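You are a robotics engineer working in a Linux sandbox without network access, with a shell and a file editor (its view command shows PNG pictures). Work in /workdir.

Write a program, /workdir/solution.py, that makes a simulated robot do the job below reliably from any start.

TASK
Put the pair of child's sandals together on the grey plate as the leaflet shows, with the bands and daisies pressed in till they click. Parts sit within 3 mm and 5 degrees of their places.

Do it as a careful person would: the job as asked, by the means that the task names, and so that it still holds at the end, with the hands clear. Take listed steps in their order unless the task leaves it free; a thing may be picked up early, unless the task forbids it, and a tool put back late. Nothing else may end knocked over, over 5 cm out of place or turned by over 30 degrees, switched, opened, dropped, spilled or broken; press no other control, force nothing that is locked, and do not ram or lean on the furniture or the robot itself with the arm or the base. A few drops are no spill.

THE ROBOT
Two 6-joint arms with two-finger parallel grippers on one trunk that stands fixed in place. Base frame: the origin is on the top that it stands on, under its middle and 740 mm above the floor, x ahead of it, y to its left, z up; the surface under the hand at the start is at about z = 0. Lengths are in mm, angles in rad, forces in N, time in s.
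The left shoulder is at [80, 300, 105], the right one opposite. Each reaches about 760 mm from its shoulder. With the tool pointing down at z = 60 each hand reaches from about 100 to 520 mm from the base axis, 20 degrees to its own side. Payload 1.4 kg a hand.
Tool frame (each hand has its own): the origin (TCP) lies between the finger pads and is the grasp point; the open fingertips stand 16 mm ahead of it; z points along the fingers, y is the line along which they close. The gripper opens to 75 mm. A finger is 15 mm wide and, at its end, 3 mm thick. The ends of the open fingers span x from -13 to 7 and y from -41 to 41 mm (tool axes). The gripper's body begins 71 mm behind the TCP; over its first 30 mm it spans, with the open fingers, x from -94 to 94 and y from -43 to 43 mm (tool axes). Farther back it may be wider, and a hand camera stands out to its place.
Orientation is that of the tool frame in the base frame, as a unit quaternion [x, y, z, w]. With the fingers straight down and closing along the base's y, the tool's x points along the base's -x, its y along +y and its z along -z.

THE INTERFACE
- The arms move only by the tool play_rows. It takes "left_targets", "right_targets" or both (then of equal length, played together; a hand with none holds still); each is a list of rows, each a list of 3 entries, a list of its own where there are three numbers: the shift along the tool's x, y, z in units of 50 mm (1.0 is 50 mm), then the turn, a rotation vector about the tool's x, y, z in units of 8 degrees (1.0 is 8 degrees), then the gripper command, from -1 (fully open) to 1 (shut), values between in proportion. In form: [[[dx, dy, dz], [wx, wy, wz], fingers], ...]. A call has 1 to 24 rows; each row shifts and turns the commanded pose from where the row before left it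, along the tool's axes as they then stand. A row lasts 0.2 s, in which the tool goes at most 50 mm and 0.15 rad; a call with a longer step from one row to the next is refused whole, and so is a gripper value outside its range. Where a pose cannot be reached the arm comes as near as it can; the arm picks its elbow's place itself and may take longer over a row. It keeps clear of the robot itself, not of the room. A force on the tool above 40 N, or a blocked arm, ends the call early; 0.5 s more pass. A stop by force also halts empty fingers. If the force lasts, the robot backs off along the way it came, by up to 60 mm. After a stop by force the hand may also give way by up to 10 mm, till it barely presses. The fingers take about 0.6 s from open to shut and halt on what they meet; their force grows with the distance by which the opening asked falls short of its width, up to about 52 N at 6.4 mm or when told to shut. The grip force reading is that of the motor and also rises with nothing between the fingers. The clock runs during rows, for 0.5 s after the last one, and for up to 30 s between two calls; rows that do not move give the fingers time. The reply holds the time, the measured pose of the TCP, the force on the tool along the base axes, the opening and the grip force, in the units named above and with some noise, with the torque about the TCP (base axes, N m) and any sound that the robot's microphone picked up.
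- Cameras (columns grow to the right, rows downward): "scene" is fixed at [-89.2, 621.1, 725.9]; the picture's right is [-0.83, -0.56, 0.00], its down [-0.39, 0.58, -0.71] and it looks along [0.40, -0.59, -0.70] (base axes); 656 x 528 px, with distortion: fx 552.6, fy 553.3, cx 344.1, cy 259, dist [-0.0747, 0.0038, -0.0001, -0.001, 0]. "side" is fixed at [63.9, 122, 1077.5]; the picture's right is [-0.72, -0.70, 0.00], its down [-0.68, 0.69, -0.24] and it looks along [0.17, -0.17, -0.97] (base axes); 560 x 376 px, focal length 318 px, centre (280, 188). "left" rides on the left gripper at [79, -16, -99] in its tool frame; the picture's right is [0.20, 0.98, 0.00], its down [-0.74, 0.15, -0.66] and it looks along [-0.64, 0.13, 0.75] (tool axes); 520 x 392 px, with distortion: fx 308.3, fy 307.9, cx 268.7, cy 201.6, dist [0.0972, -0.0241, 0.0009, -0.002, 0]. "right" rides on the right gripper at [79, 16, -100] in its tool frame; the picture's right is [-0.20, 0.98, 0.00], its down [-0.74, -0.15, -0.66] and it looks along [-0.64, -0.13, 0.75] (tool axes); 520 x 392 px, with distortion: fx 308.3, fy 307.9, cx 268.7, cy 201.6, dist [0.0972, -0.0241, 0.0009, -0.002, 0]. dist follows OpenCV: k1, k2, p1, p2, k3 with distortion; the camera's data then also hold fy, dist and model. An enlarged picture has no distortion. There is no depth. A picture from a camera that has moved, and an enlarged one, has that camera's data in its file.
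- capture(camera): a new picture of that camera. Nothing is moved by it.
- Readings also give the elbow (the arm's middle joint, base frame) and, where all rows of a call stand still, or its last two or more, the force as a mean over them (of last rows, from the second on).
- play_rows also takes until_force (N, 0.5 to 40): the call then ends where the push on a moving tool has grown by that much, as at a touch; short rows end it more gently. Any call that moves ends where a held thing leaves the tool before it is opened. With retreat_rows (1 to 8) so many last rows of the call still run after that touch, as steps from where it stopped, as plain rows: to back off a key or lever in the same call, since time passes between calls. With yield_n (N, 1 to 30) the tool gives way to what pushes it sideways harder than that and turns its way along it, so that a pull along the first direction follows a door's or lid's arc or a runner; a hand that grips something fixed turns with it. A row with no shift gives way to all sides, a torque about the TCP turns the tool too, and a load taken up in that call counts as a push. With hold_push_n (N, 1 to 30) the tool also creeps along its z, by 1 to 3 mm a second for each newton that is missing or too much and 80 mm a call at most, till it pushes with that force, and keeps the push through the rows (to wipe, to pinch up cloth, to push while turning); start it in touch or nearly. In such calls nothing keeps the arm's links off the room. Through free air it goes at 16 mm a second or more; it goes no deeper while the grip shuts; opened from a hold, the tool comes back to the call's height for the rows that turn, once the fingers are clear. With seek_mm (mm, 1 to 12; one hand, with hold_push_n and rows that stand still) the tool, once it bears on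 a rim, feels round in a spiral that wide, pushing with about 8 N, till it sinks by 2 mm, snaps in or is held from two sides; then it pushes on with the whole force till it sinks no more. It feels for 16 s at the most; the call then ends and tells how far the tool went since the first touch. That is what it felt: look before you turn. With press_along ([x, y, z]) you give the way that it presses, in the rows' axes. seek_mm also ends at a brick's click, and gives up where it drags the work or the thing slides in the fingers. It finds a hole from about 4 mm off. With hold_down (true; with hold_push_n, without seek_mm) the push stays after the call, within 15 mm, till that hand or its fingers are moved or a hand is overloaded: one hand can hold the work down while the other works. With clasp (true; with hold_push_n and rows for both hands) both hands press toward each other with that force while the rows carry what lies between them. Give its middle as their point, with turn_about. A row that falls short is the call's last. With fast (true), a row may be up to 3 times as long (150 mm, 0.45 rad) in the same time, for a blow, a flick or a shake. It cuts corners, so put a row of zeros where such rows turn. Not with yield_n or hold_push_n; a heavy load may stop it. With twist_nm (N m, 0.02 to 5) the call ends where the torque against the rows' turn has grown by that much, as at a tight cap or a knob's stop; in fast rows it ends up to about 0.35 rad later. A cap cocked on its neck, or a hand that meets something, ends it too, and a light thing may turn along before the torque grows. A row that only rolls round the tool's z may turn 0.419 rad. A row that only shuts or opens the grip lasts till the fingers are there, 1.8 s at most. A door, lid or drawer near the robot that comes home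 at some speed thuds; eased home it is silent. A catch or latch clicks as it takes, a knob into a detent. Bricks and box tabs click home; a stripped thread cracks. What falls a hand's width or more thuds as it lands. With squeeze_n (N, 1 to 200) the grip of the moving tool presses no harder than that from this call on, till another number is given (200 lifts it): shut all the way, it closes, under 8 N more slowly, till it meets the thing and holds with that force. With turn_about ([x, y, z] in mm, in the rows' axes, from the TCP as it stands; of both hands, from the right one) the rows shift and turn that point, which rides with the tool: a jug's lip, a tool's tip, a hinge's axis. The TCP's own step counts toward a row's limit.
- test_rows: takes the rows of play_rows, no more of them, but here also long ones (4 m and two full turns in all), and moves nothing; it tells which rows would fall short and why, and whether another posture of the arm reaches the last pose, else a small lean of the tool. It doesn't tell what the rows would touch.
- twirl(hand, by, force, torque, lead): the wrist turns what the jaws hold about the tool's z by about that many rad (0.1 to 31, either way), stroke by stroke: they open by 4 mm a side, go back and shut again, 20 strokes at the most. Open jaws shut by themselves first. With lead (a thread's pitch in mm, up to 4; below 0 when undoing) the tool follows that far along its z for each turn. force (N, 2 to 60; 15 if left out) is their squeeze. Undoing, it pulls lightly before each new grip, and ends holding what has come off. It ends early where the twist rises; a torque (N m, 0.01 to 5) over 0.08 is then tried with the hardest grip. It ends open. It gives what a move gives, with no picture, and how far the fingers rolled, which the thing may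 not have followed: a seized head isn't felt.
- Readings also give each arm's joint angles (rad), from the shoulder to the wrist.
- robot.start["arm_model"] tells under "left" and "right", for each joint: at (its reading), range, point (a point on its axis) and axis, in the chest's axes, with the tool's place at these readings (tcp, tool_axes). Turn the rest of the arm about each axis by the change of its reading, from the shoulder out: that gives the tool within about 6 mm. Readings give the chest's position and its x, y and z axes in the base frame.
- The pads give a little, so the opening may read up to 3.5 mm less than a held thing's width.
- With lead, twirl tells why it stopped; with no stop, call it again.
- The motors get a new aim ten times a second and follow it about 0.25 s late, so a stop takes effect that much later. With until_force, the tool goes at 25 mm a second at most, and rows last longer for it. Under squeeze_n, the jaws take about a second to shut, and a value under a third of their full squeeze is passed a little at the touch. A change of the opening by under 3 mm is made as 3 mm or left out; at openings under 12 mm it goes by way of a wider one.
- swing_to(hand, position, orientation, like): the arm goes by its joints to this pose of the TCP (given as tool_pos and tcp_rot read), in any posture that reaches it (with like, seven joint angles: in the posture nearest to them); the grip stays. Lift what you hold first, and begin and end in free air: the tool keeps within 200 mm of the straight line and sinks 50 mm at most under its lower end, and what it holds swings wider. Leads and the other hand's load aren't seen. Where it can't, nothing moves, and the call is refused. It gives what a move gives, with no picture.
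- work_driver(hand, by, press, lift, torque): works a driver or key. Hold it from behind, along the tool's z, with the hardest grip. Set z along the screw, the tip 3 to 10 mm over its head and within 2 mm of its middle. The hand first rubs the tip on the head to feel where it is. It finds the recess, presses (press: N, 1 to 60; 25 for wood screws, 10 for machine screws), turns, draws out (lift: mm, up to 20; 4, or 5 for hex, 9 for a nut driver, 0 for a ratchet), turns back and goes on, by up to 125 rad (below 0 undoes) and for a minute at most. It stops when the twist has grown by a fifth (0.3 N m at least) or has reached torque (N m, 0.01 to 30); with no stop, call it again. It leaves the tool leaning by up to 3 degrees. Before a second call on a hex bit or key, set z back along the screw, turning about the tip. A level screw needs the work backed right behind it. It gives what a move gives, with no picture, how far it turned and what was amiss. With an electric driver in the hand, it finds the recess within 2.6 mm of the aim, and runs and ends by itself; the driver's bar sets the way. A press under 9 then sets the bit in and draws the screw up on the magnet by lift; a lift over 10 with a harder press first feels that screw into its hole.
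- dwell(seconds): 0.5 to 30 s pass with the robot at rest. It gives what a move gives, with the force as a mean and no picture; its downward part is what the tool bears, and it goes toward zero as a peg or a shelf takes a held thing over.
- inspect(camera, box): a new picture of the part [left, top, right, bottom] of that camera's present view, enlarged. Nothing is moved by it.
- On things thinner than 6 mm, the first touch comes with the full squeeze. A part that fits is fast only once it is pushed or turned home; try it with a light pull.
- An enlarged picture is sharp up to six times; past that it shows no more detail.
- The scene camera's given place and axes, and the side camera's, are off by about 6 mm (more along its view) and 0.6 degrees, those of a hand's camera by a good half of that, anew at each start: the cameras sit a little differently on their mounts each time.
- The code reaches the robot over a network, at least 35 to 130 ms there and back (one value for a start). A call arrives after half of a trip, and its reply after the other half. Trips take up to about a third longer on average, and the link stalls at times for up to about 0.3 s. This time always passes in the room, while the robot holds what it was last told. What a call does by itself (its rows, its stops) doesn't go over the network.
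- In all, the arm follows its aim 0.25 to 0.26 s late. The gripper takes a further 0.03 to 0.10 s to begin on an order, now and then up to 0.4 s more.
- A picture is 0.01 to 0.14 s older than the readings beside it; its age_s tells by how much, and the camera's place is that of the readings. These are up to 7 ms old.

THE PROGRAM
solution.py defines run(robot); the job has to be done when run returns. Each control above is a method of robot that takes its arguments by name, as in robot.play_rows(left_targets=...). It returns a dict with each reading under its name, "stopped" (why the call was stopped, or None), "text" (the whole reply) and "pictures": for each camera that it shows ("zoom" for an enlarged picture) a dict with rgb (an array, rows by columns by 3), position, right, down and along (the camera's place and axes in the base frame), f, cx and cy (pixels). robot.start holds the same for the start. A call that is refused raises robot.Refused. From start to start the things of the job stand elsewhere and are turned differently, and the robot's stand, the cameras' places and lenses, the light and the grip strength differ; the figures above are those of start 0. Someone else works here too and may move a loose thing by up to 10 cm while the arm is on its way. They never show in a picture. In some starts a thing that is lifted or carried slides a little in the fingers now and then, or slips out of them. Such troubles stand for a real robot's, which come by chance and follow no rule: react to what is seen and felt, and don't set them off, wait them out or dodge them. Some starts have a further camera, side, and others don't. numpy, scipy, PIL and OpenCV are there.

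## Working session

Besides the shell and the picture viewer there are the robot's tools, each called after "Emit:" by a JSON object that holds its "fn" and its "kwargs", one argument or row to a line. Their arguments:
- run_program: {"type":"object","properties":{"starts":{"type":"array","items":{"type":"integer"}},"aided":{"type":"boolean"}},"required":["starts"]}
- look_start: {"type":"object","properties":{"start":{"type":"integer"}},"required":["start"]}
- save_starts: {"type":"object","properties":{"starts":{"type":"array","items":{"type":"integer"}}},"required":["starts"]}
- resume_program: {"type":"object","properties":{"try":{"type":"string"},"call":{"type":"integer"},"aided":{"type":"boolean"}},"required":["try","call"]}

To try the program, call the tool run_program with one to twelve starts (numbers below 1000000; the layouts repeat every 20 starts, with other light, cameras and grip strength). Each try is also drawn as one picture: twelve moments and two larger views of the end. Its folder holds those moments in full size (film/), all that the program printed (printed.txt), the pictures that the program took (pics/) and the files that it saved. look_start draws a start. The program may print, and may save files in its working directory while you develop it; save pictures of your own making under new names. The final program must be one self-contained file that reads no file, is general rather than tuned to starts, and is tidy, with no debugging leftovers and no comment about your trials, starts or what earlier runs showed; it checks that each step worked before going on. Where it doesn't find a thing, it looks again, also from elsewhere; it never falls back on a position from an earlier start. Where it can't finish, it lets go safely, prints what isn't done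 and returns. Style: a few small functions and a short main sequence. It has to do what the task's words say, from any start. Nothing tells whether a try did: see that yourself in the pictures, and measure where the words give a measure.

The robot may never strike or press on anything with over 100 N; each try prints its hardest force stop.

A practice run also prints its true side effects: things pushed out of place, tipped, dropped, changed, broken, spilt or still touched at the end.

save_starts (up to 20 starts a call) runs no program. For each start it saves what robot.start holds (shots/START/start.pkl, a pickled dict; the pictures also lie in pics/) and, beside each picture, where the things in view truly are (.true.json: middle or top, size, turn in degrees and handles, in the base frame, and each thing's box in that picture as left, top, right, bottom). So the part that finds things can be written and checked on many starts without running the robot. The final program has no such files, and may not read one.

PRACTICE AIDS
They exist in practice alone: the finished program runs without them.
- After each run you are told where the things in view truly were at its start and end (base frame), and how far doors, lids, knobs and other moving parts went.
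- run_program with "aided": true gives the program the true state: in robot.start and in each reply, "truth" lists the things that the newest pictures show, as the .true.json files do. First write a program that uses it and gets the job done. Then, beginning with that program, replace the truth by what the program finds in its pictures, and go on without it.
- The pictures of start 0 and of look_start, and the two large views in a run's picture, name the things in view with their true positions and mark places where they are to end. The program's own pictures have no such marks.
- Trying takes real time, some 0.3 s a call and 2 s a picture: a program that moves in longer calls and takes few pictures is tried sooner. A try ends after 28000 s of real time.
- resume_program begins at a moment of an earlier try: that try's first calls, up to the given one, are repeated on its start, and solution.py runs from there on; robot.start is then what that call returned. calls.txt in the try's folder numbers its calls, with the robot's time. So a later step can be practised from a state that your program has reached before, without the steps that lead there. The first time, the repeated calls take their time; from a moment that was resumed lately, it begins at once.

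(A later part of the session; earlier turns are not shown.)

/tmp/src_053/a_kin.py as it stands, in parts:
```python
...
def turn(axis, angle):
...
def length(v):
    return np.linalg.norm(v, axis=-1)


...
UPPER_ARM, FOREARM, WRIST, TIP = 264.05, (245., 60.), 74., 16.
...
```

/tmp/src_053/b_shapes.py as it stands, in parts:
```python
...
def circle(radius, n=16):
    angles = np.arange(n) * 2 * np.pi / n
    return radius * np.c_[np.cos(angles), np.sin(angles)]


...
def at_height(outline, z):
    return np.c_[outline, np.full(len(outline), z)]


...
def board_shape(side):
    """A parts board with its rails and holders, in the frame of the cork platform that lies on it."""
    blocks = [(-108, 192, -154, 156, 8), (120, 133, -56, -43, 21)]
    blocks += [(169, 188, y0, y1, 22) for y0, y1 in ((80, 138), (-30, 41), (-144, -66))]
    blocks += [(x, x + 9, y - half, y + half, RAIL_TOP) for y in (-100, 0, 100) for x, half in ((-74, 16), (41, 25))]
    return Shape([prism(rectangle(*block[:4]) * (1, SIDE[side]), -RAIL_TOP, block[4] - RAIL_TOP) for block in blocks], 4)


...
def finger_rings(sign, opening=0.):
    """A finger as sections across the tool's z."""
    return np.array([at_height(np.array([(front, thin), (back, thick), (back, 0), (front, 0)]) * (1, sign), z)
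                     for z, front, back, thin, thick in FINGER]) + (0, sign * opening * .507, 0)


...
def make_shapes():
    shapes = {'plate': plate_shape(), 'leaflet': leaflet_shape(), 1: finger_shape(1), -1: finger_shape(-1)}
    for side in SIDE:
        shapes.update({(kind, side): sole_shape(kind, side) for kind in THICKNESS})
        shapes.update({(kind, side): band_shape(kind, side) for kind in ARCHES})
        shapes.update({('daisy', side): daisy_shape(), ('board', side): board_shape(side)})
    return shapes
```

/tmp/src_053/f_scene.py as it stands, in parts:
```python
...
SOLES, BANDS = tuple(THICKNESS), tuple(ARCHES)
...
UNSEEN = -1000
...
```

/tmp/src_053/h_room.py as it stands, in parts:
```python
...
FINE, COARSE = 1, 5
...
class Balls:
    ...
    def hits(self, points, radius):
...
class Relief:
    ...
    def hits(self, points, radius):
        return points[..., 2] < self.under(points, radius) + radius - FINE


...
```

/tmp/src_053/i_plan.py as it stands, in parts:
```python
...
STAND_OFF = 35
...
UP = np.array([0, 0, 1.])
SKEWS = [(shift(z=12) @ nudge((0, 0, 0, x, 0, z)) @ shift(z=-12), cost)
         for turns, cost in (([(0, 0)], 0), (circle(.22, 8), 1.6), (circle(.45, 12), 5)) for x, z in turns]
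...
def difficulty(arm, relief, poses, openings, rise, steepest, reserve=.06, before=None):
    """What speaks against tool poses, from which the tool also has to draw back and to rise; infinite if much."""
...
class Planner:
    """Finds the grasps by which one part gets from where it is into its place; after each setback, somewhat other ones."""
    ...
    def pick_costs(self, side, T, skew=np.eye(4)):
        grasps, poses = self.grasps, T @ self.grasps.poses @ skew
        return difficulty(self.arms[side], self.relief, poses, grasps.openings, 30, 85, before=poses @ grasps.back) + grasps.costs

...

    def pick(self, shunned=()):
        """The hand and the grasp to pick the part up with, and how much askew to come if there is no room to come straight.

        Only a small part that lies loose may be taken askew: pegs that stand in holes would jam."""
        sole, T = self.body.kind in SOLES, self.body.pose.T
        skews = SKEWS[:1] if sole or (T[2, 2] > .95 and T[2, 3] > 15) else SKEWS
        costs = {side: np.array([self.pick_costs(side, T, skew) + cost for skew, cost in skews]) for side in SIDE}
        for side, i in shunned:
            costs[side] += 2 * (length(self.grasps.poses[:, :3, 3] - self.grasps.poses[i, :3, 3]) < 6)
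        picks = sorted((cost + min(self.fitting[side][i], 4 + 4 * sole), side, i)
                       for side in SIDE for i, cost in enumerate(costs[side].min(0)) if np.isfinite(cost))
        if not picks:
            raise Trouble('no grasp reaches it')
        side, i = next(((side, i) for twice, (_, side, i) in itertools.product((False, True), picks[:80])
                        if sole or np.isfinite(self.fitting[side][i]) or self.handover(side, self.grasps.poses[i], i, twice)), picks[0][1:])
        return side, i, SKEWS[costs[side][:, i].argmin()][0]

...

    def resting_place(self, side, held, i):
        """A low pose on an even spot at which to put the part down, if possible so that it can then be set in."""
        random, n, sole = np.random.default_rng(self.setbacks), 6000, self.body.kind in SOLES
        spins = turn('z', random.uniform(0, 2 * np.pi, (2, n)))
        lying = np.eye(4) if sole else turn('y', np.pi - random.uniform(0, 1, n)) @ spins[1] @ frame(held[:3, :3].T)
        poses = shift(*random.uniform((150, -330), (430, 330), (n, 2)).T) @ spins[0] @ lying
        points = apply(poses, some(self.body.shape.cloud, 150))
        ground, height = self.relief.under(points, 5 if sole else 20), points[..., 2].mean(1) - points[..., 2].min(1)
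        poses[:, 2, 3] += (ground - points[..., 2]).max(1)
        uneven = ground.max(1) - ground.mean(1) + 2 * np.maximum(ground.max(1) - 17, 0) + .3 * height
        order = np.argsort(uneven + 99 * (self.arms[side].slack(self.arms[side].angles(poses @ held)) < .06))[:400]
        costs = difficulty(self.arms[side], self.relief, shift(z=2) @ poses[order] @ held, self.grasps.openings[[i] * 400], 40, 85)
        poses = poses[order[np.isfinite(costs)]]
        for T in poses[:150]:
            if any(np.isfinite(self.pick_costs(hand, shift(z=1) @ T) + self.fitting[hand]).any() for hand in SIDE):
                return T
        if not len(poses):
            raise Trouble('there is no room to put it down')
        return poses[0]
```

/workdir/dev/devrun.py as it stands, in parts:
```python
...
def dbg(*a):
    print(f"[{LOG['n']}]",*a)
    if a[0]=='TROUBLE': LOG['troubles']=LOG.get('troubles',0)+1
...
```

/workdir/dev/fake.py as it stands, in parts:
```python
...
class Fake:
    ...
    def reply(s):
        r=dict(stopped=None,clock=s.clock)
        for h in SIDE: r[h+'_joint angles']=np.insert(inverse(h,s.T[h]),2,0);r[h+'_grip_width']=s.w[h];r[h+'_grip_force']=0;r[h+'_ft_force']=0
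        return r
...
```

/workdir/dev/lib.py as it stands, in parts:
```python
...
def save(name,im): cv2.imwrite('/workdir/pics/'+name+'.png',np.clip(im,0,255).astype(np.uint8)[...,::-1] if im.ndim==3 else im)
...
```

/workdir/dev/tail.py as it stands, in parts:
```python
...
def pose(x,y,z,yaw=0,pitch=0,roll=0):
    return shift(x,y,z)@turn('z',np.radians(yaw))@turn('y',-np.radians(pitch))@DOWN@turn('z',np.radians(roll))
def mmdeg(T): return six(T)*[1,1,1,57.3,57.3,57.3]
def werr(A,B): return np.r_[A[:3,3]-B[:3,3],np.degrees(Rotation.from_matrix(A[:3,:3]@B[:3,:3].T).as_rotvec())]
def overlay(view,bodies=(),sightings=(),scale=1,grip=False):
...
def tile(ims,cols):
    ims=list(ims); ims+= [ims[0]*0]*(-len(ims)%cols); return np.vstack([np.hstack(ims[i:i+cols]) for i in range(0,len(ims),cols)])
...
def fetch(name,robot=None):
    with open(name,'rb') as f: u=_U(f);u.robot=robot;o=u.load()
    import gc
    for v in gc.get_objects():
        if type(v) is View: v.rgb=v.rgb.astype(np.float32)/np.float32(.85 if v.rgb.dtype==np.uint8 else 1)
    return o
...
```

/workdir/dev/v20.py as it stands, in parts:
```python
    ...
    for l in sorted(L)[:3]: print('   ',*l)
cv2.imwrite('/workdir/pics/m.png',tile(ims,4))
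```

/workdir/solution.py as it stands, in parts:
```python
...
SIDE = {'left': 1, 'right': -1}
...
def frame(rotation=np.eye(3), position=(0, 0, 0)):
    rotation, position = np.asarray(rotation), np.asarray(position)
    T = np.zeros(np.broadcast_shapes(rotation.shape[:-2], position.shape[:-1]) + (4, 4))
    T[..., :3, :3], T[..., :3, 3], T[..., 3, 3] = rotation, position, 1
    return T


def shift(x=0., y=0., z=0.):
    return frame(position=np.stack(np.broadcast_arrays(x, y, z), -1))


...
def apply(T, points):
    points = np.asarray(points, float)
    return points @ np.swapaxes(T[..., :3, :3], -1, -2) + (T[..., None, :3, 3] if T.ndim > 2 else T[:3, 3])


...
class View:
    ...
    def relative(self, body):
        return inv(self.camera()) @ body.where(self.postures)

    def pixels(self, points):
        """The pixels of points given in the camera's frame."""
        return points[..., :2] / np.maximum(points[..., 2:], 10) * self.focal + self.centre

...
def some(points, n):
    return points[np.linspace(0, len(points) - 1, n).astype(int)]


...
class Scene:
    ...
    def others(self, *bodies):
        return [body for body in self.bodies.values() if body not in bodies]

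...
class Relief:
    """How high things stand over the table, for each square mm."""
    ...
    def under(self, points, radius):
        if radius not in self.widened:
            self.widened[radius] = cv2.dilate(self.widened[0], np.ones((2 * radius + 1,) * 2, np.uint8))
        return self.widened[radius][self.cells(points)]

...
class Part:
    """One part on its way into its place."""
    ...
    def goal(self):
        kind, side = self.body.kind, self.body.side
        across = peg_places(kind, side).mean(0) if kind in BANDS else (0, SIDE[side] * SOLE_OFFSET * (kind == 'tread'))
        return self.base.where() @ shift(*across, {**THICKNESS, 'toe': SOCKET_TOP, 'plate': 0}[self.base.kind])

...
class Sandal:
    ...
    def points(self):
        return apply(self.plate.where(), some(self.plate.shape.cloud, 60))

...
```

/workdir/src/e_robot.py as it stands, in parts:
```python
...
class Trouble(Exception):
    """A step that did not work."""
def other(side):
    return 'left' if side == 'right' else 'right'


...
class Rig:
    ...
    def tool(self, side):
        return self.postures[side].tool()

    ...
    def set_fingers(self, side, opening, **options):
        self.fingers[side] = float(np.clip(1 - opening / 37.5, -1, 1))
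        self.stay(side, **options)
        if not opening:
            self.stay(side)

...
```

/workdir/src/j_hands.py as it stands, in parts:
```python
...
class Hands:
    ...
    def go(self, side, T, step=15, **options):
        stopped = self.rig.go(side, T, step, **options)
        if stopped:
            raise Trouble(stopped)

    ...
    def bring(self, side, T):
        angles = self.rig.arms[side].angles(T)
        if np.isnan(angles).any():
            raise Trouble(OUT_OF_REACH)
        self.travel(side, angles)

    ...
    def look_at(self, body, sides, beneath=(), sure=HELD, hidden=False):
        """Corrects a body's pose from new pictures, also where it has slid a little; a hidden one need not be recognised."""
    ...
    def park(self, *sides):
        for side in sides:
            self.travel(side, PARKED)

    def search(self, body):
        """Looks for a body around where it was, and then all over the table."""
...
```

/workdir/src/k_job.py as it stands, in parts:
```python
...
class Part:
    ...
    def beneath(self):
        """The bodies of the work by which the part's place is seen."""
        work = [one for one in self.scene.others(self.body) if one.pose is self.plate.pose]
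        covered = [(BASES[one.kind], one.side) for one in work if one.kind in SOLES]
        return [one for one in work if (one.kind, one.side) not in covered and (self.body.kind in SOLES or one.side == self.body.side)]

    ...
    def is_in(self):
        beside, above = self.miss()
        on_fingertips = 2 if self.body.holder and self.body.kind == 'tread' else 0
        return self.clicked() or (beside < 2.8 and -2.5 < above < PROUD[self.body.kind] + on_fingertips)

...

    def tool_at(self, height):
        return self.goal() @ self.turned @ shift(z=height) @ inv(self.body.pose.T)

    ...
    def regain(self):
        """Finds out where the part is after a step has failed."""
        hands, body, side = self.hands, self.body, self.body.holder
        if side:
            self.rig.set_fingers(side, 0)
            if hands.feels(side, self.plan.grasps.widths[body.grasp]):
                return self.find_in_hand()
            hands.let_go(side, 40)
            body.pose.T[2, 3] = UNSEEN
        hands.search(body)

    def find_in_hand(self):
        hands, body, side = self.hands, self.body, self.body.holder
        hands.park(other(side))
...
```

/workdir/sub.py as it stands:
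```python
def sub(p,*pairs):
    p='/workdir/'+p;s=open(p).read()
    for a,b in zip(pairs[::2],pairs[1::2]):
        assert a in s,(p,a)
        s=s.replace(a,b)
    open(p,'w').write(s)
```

```bash
cd /workdir && ./build.sh dev/tail.py dev/devrun.py && grep -n "class View" -A52 src/c_vision.py | cut -d- -f2- | grep -E "def " ; grep -n "def overlay" -A16 dev/tail.py; cat dev/fake.py | head -40
```

```text
    def __init__(self, picture, side, postures, balance=1.):
    def camera(self):
    def effects(self):
    def relative(self, body):
    def pixels(self, points):
    def project(self, points):
    def rays(self, uv):
    def on_level(self, uv, z):
    def map(self, name):
    def draw(self, shape, T, mask=None):
10:def overlay(view,bodies=(),sightings=(),scale=1,grip=False):
11-    im=cv2.resize(np.clip(view.rgb,0,255).astype(np.uint8),None,fx=scale,fy=scale,interpolation=cv2.INTER_CUBIC)
12-    def dot(p,c,r=0): cv2.circle(im,tuple(int(round(v)) for v in (p+.5)*scale-.5),r,c,-1)
13-    masks=[(view.draw(b.shape,view.relative(b)),(255,0,0)) for b in bodies if view.sees(b)]+([(view.grippers(),(0,255,255))] if grip else [])
14-    for m,c in masks:
15-        for k in cv2.findContours(m,cv2.RETR_LIST,cv2.CHAIN_APPROX_NONE)[0]:
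16-            for p in k[:,0]: dot(p,c)
17-    for s in sightings:
18-        if s.view is view:
19-            for p,m in zip(s.uv,s.misses()): dot(p,(0,0,255) if abs(m)<1 else (255,0,255),1)
20-    return im
21-def tile(ims,cols):
22-    ims=list(ims); ims+= [ims[0]*0]*(-len(ims)%cols); return np.vstack([np.hstack(ims[i:i+cols]) for i in range(0,len(ims),cols)])
23-def dump(name,im): cv2.imwrite(name+'.jpg',np.clip(im,0,255).astype(np.uint8)[...,::-1])
24-import io,types,sys
25-class _P(pickle.Pickler):
26-    def persistent_id(self,o):
from v7 import *
import traceback
import lib
NOTES=[]
class Fake:
    Refused=type('Refused',(Exception,),{})
    def __init__(s,rig): s.T={h:links(h,REST)[-1] for h in SIDE};s.w={h:75. for h in SIDE};s.clock=0;s.hold={}
    def reply(s):
        r=dict(stopped=None,clock=s.clock)
        for h in SIDE: r[h+'_joint angles']=np.insert(inverse(h,s.T[h]),2,0);r[h+'_grip_width']=s.w[h];r[h+'_grip_force']=0;r[h+'_ft_force']=0
        return r
    def play_rows(s,until_force=None,squeeze_n=None,**k):
        (h,rows),=k.items();h=h[:-8];assert len(rows)<=24
        for d,w,f in rows:
            assert length(np.array(d))<=1 and length(np.array(w))*8*DEGREE<=.15
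            s.T[h]=s.T[h]@nudge(np.r_[np.array(d)*50,np.array(w)*8*DEGREE]);s.w[h]=max((1-f)*37.5,s.hold.get(h,0));s.clock+=.2
            if slack(inverse(h,s.T[h]))<-.0: NOTES.append('LIMIT')
        s.clock+=.5
        return s.reply()
lib.DEAD_BAND=np.zeros(6)
nop=lambda *a,**k:None
lib.dbg=lib.dbg_miss=nop
lib.dbg_way=lambda side,way:NOTES.append('noway') if not way else None
def look_at(self,body,sides,beneath=(),sure=None):
    if len(beneath) and len(sides)<2 and body.holder and NOTES[-1]!='1cam': NOTES.append('1cam')
Hands.look_at=look_at;Hands.is_turned_over=Hands.search=nop
_take=Hands.take
def take(self,side,body,grasps,i,cameras,skew=np.eye(4)):
    self.rig.robot.hold[side]=grasps.widths[i];NOTES.append(side[0].upper()+('p' if grasps.widths[i]<5 else '')+'%d'%np.degrees(np.arccos(-self.rig.tool(side)[2,2]))+('e%.2f'%self.rig.postures[side].q[2])*bool(self.rig.postures[side].q[2]<.95)+'!'*bool(grasps.costs[i]>1.99)+'SKEW'*bool(skew[1,1]<.999));_take(self,side,body,grasps,i,cameras,skew)
    body.pose.T=nudge(rng.normal(0,1,6)*spread(1,2))@body.pose.T
Hands.take=take
_lg=Hands.let_go
def let_go(self,side,opening): self.rig.robot.hold[side]=0;_lg(self,side,opening)
Hands.let_go=let_go
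lib.dbg_record=nop
def lower(self,cameras,aside):
    side=self.body.holder;self.hands.look_at(self.body,cameras,self.beneath())
    self.rig.go(side,self.tool_at(0));self.rig.go(side,self.tool_at(0));NOTES.append('>%d'%np.degrees(np.arccos(-self.rig.tool(side)[2,2])));return True
Part.lower=lower
_pr=Part.press
```

```bash
cd /workdir && cat > /tmp/q.py <<'E'
import sys; sys.path.insert(0,'/workdir')
import solution as S, numpy as np, cv2, glob
T=[]
for run in ('053_start106','053_start113'):
  best=[]
  for n in range(1,40):
    sc,views,body,ben,sure,_=S.fetch('/workdir/runs/%s/s%03d.pkl'%(run,n))
    for v in views:
      for side in S.SIDE:
        b=sc.bodies['board',side]
        c=S.apply(v.relative(b),np.array([(x,y*S.SIDE[side],-8) for x in(-108,192) for y in(-154,156)],float))
        uv=v.pixels(c);h,w=v.rgb.shape[:2]
        k=((c[:,2]>0)&(uv[:,0]>10)&(uv[:,0]<w-10)&(uv[:,1]>10)&(uv[:,1]<h*.7))
        if k.any() and not any(tuple(k)==x[0] and side==x[1] for x in best):
            best.append((tuple(k),side));im=S.overlay(v,[b]);im=cv2.resize(im,(520,392),interpolation=cv2.INTER_AREA);cv2.putText(im,'%s %d %s %s'%(run[-3:],n,side,k*1),(5,20),0,.6,(255,255,0),2);T.append(im)
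print(len(T));cv2.imwrite('/workdir/pics/m.png',S.tile(T[:6],3)[...,::-1])
E
python /tmp/q.py
```

```text
8
```

View /workdir/pics/m.png

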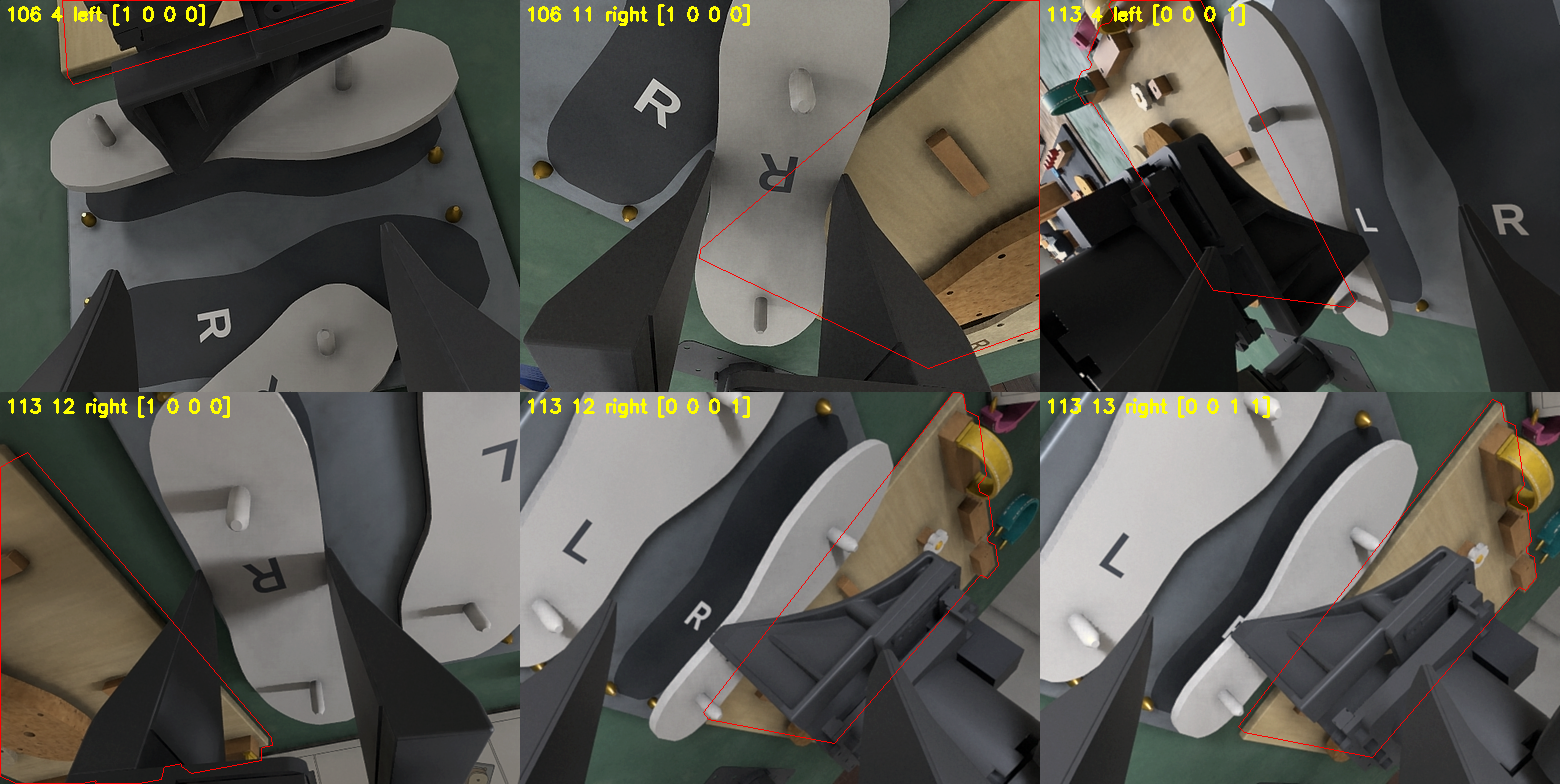

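```bash
cd /workdir && python - <<'E'
from sub import sub
sub('src/b_shapes.py','(-108, 192, -154, 156, 8)','(-113, 197, -149, 151, 8)')
sub('src/i_plan.py',
"""        points = apply(poses, some(self.body.shape.cloud, 150))
        ground, height = self.relief.under(points, 5 if sole else 20), points[..., 2].mean(1) - points[..., 2].min(1)
        poses[:, 2, 3] += (ground - points[..., 2]).max(1)
        uneven = ground.max(1) - ground.mean(1) + 2 * np.maximum(ground.max(1) - 17, 0) + .3 * height
""",
"""        points = apply(poses, some(self.body.shape.cloud, 150))
        ground, height = self.relief.under(points, 5 if sole else 20), points[..., 2].mean(1) - points[..., 2].min(1)
        around = ground if sole else self.relief.under(points + at_height(circle(22, points.shape[1]), 0), 0)
        poses[:, 2, 3] += (ground - points[..., 2]).max(1)
        uneven = ground.max(1) - (around.mean(1) if sole else around.min(1)) + 2 * np.maximum(ground.max(1) - 17, 0) + .3 * height
""")
E
./build.sh dev/tail.py dev/devrun.py; cat > dev/drops.py <<'E'
import sys; sys.path.insert(0,'/workdir')
import solution as S, numpy as np, cv2, time
from solution import *
def load(run,cp):
    h=fetch('/workdir/runs/%s/cp%d.pkl'%(run,cp));shapes=h.scene.shapes=make_shapes()
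    for k,b in h.scene.bodies.items(): b.shape=shapes[k if k[1] else k[0]]
    return h
def settle(body,relief,xy,rng):
    cloud=body.shape.cloud;c=body.shape.centre
    T=shift(*xy,0)@frame(Rotation.random(1,rng).as_matrix()[0])@shift(*-c)
    def drop(Ts):
        p=apply(Ts,cloud);Ts=Ts.copy();Ts[:,2,3]+=(relief.under(p,0)-p[...,2]).max(1);return Ts
    T=drop(T[None])[0]
    for it in range(40):
        m=apply(T,c);Ts=shift(*m)@frame(Rotation.from_rotvec(rng.normal(0,.12,(30,3))).as_matrix(),rng.normal(0,1.,(30,3)))@shift(*-m)@T
        Ts=drop(np.r_[T[None],Ts]);z=(Ts@np.r_[c,1])[:,2];z[0]-=.05;T=Ts[z.argmin()]
    return T
if __name__=='__main__':
    run,cp,kind,N=sys.argv[1],int(sys.argv[2]),sys.argv[3],int(sys.argv[4])
    h=load(run,cp);rng=np.random.default_rng(1)
    side=next(s for s in SIDE if h.scene.bodies[kind,s].pose is not h.scene.bodies['plate',None].pose)
    p=Part(h,kind,side);body=p.body;relief=Relief(h.scene.others(body));plate=p.plate.pose.T
    plan=Planner(h.rig,body,p.goal(),relief,0);plan.handover=lambda *a:True
    im=cv2.cvtColor(np.clip(relief.widened[0]*3+40,0,255).astype(np.uint8),cv2.COLOR_GRAY2BGR);im=cv2.resize(im,None,fx=2,fy=2);bad=[]
    for n in range(N):
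        xy=apply(plate,(rng.uniform(-60,230),rng.uniform(-230,230),0))[:2]
        body.pose.T=T=settle(body,relief,xy,rng)
        try: plan.pick();ok=True
        except Trouble: ok=False;bad.append(T)
        m=apply(T,body.shape.centre);cv2.circle(im,tuple(int(2*v) for v in (m[:2]-relief.CORNER)[::-1]),5,(0,200,0) if ok else (0,0,255),-1)
    print(kind,'no grasp',len(bad),'of',N);np.save('/workdir/dev/bad_%s.npy'%kind,bad)
    x,y=(plate[:2,3]-relief.CORNER).astype(int)*2
    cv2.imwrite('/workdir/pics/drops_%s.png'%kind,im[x-300:x+560,y-560:y+560][::-1,::-1])
E
grep checkpoint runs/050_start89/printed.txt | tail -5; (time python dev/drops.py 050_start89 864 daisy 200) 2>&1 | head -3 & python dev/drops.py 050_start89 705 toe 100; wait; python -c "
import cv2,numpy as np
cv2.imwrite('/workdir/pics/m.png',cv2.resize(np.hstack([cv2.imread('/workdir/pics/drops_%s.png'%k) for k in ('daisy','toe')]),None,fx=.7,fy=.7,interpolation=cv2.INTER_AREA))"
```

```text
== checkpoint 584 (9, 'middle', 'right') t=696
== checkpoint 644 (10, 'toe', 'right') t=762
== checkpoint 705 (11, 'toe', 'left') t=820
== checkpoint 792 (12, 'daisy', 'right') t=930
== checkpoint 864 (13, 'daisy', 'left') t=1010
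daisy no grasp 38 of 200

real	2m11.131s
toe no grasp 1 of 100
```

View /workdir/pics/m.png

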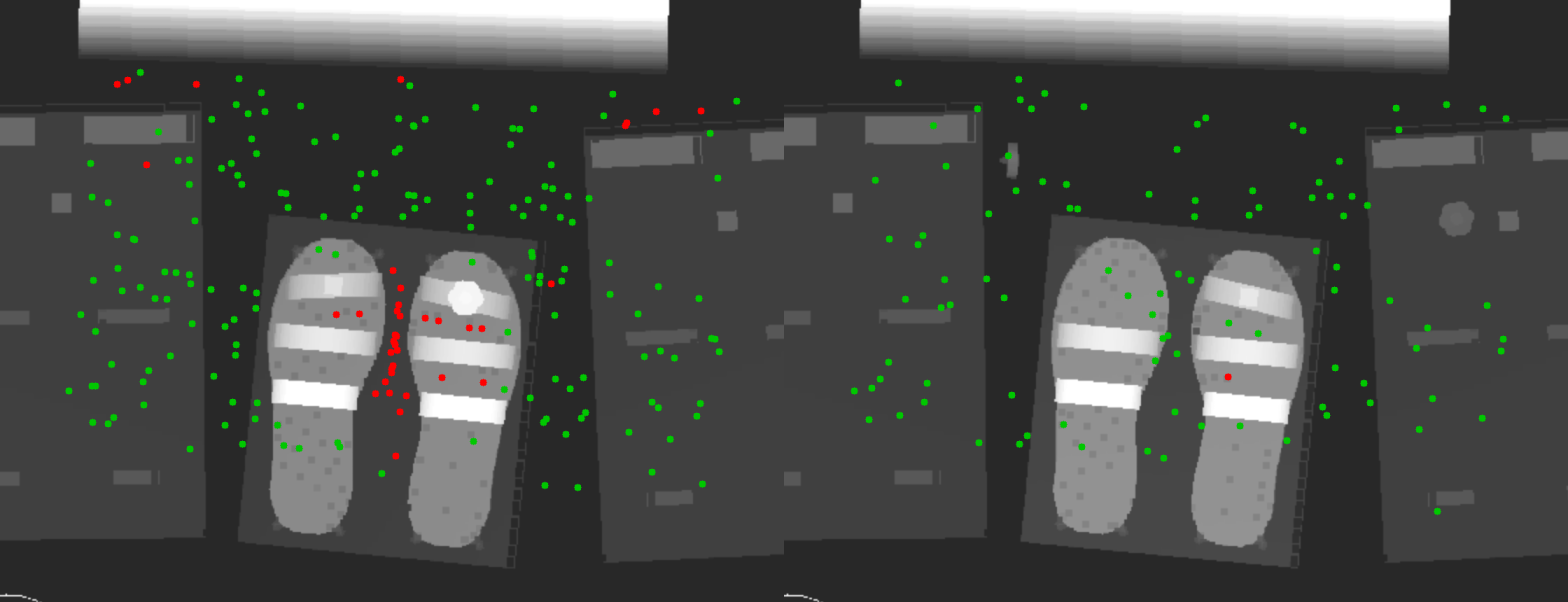

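```bash
cd /workdir && python - <<'E'
from sub import sub
sub('src/i_plan.py',
'''    def pick(self, shunned=()):
        """The hand and the grasp to pick the part up with, and how much askew to come if there is no room to come straight.

        Only a small part that lies loose may be taken askew: pegs that stand in holes would jam."""
        sole, T = self.body.kind in SOLES, self.body.pose.T
        skews = SKEWS[:1] if sole or (T[2, 2] > .95 and T[2, 3] > 15) else SKEWS
''',
'''    def lies_loose(self):
        """Whether it is a small part whose pegs stand in no holes, so that it may be turned and pushed."""
        T = self.body.pose.T
        return self.body.kind not in SOLES and not (T[2, 2] > .95 and T[2, 3] > 15)

    def is_hemmed_in(self):
        costs = (self.pick_costs(side, self.body.pose.T, skew) for skew, _ in SKEWS for side in SIDE)
        return self.lies_loose() and not any(np.isfinite(cost).any() for cost in costs)

    def pick(self, shunned=()):
        """The hand and the grasp to pick the part up with, and how much askew to come if there is no room to come straight."""
        sole, T, skews = self.body.kind in SOLES, self.body.pose.T, SKEWS if self.lies_loose() else SKEWS[:1]
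''',
'''    def resting_place(self''',
'''    def strokes(self, points, n=20000):
        """Random ways for shut fingertips through the points, from behind them: the first pose, and the shifts from there."""
        random = np.random.default_rng(self.setbacks)
        headings, rolls = turn('z', random.uniform(0, 2 * np.pi, (2, n)))
        behind = ((points - points.mean(0)) @ headings[:, :3, 0].T).min(0) - random.uniform(3, 14, n)
        starts = (shift(*points.mean(0)) @ headings @ shift(behind, random.normal(0, 2.5, n), random.uniform(-4, 2, n))
                  @ turn('y', random.normal(np.pi, .3, n)) @ turn('x', random.normal(0, .15, n)) @ rolls @ shift(z=-TIP))
        moves = headings[:, None, :3, 0] * np.linspace(0, random.uniform(35, 130, n), 12, axis=1)[..., None]
        fingers = apply(starts, np.vstack([*finger_rings(1), *finger_rings(-1)]))
        free = ~Relief([self.body]).hits(fingers, FINE).any(1)
        for k in range(12):
            free[free] = ~self.relief.hits(fingers[free] + moves[free, k, None], 2).any(1)
        return starts[free], moves[free]

    def sweep(self):
        """The hand, and its poses before and after, to push the part out to more open ground."""
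        points = apply(self.body.pose.T, some(self.body.shape.cloud, 60))
        starts, moves = self.strokes(points)
        ends, options = points.mean(0) + .85 * moves[:, -1], []
        jamming = self.relief.hits(points + 2 * UP + moves[:, :, None], 0).mean((1, 2))
        costs = 30 * jamming + (self.relief.under(ends, 24) - self.relief.under(ends, 0)) / 5 + length(moves[:, -1]) / 100
        for k, (side, arm) in itertools.product(np.argsort(costs)[:60], self.arms.items()):
            poses = frame(position=moves[k]) @ starts[k]
            options.append((costs[k] + difficulty(arm, self.relief, poses, np.zeros(12), 40, 60).max(), side, k))
        cost, side, k = min(options, default=(np.inf, None, None))
        if np.isinf(cost):
            raise Trouble('no finger gets behind it')
        return side, starts[k], shift(*moves[k, -1]) @ starts[k]

    def resting_place(self''')
sub('src/k_job.py',
'''    def tool_at(self, height):''',
'''    def push_out(self):
        """Pushes the part out of a nook with shut fingertips."""
        hands, body = self.hands, self.body
        side, start, end = self.plan.sweep()
        dbg('push out', side, mmdeg(body.pose.T).round(), mmdeg(start).round(), (end - start)[:2, 3].round())  #D
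        hands.park(other(side))
        self.rig.set_fingers(side, 0, squeeze_n=12)
        hands.bring(side, start @ shift(z=-STAND_OFF))
        for short in (14, 0):
            hands.look_at(body, [side], self.beneath(), hidden=True)
            self.rig.go(side, start @ shift(z=-short), 9, until_force=10)
        dbg('  behind it', werr(self.rig.tool(side), start), self.rig.reply['stopped'])  #D
        self.rig.go(side, end, 5, until_force=10)
        dbg('  pushed', werr(self.rig.tool(side), end), self.rig.reply['stopped'])  #D
        body.pose.T = shift(*(self.rig.tool(side) - start)[:2, 3]) @ body.pose.T
        self.rig.go(side, self.rig.tool(side) @ shift(z=-STAND_OFF))
        hands.search(body)

    def tool_at(self, height):''',
'''            body.pose.T[2, 3] = UNSEEN
        hands.search(body)
''','''            body.pose.T[2, 3] = UNSEEN
        hands.search(body)
        if not self.is_in() and self.plan.is_hemmed_in():
            self.push_out()
''')
E
./build.sh dev/tail.py dev/devrun.py; cat > /tmp/q.py <<'E'
import sys; sys.path[:0]=['/workdir','/workdir/dev']
from drops import *
h=load('050_start89',864);p=Part(h,'daisy','left');body=p.body;relief=Relief(h.scene.others(body));plate=p.plate.pose.T
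plan=Planner(h.rig,body,p.goal(),relief,1)
im=cv2.cvtColor(np.clip(relief.widened[0]*3+40,0,255).astype(np.uint8),cv2.COLOR_GRAY2BGR);im=cv2.resize(im,None,fx=3,fy=3)
px=lambda m:tuple(int(3*v) for v in (m[:2]-relief.CORNER)[::-1]);t=time.time();n=0
for T in np.load('/workdir/dev/bad_daisy.npy'):
    body.pose.T=T;m=apply(T,body.shape.centre)
    try:
        side,a,b=plan.sweep();cv2.arrowedLine(im,px(apply(a,(0,0,16))),px(apply(b,(0,0,16))),(0,220,0) if side=='left' else (255,150,0),1,tipLength=.06);cv2.circle(im,px(m),4,(0,200,0),-1)
    except Trouble: cv2.circle(im,px(m),4,(0,0,255),-1);n+=1
print(n,(time.time()-t)/38)
x,y=(plate[:2,3]-relief.CORNER).astype(int)*3
cv2.imwrite('/workdir/pics/m.png',im[x-420:x+800,y-800:y+800][::-1,::-1][::1,::1])
cv2.imwrite('/workdir/pics/m.png',cv2.resize(cv2.imread('/workdir/pics/m.png'),None,fx=.7,fy=.7,interpolation=cv2.INTER_AREA))
E
python /tmp/q.py
```

```text
24 0.3686426501525076
```

View /workdir/pics/m.png

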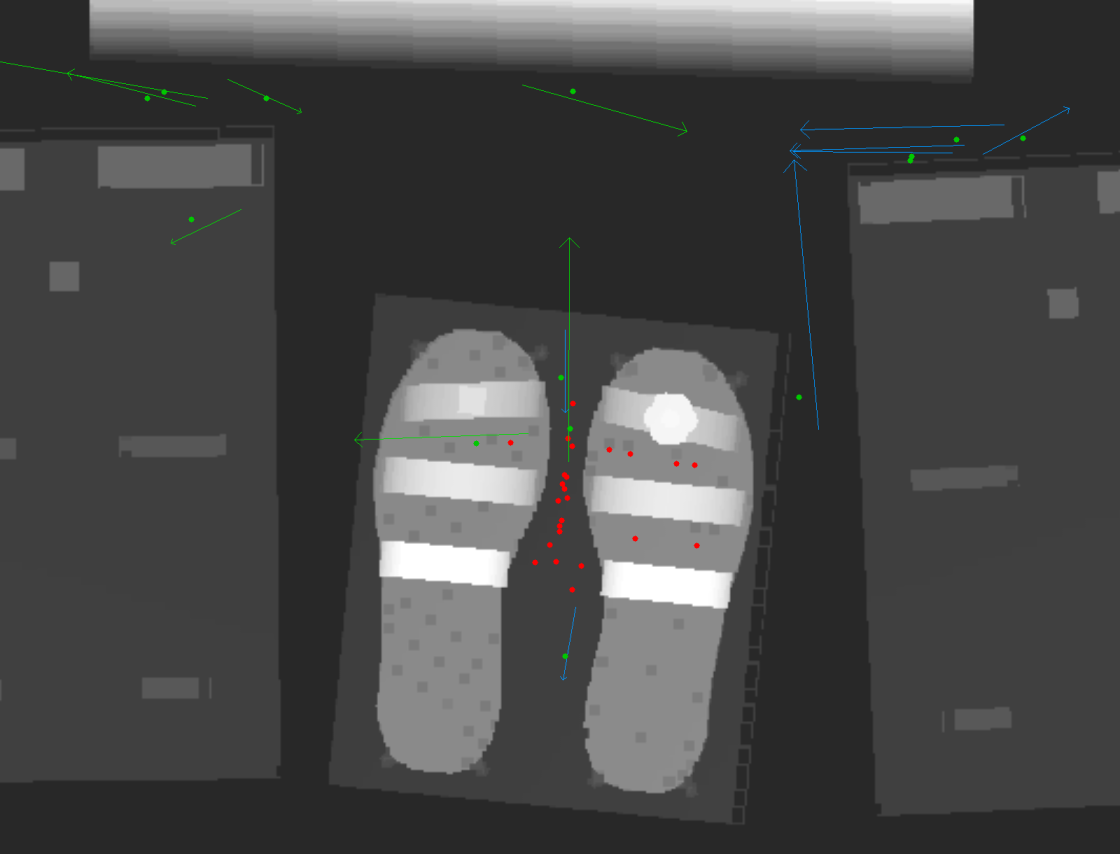

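```bash
cd /workdir && ls && wc -l src/* && cat build.sh final.sh && cat dev/cfg.json && cat /tmp/q.py
```

```text
build.sh
chk.py
dev
final.sh
fl.py
mo.py
mont.py
mp.py
pics
pr.sh
runs
shots
show_starts.py
solution.py
src
start0
sub.py
   136 src/a_kin.py
   220 src/b_shapes.py
   389 src/c_vision.py
   189 src/d_find.py
   129 src/e_robot.py
   105 src/f_scene.py
    91 src/g_survey.py
   145 src/h_room.py
   237 src/i_plan.py
   179 src/j_hands.py
   331 src/k_job.py
    36 src/l_main.py
  2187 total
#!/bin/bash
# usage: build.sh [dev files...]
cd /workdir; cat src/[a-z]_*.py "$@" > solution.py; python -m pyflakes solution.py 2>/dev/null | head; python -c "import ast;ast.parse(open('solution.py').read())"
#!/bin/bash
cd /workdir; cat src/[a-z]_*.py | grep -v '#D$' > solution.py; python -c "import ast;ast.parse(open('solution.py').read())"; grep -n -i -E "dbg|debug" solution.py; wc solution.py
{}
import sys; sys.path[:0]=['/workdir','/workdir/dev']
from drops import *
h=load('050_start89',864);p=Part(h,'daisy','left');body=p.body;relief=Relief(h.scene.others(body));plate=p.plate.pose.T
plan=Planner(h.rig,body,p.goal(),relief,1)
im=cv2.cvtColor(np.clip(relief.widened[0]*3+40,0,255).astype(np.uint8),cv2.COLOR_GRAY2BGR);im=cv2.resize(im,None,fx=3,fy=3)
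px=lambda m:tuple(int(3*v) for v in (m[:2]-relief.CORNER)[::-1]);t=time.time();n=0
for T in np.load('/workdir/dev/bad_daisy.npy'):
    body.pose.T=T;m=apply(T,body.shape.centre)
    try:
        side,a,b=plan.sweep();cv2.arrowedLine(im,px(apply(a,(0,0,16))),px(apply(b,(0,0,16))),(0,220,0) if side=='left' else (255,150,0),1,tipLength=.06);cv2.circle(im,px(m),4,(0,200,0),-1)
    except Trouble: cv2.circle(im,px(m),4,(0,0,255),-1);n+=1
print(n,(time.time()-t)/38)
x,y=(plate[:2,3]-relief.CORNER).astype(int)*3
cv2.imwrite('/workdir/pics/m.png',im[x-420:x+800,y-800:y+800][::-1,::-1][::1,::1])
cv2.imwrite('/workdir/pics/m.png',cv2.resize(cv2.imread('/workdir/pics/m.png'),None,fx=.7,fy=.7,interpolation=cv2.INTER_AREA))
```

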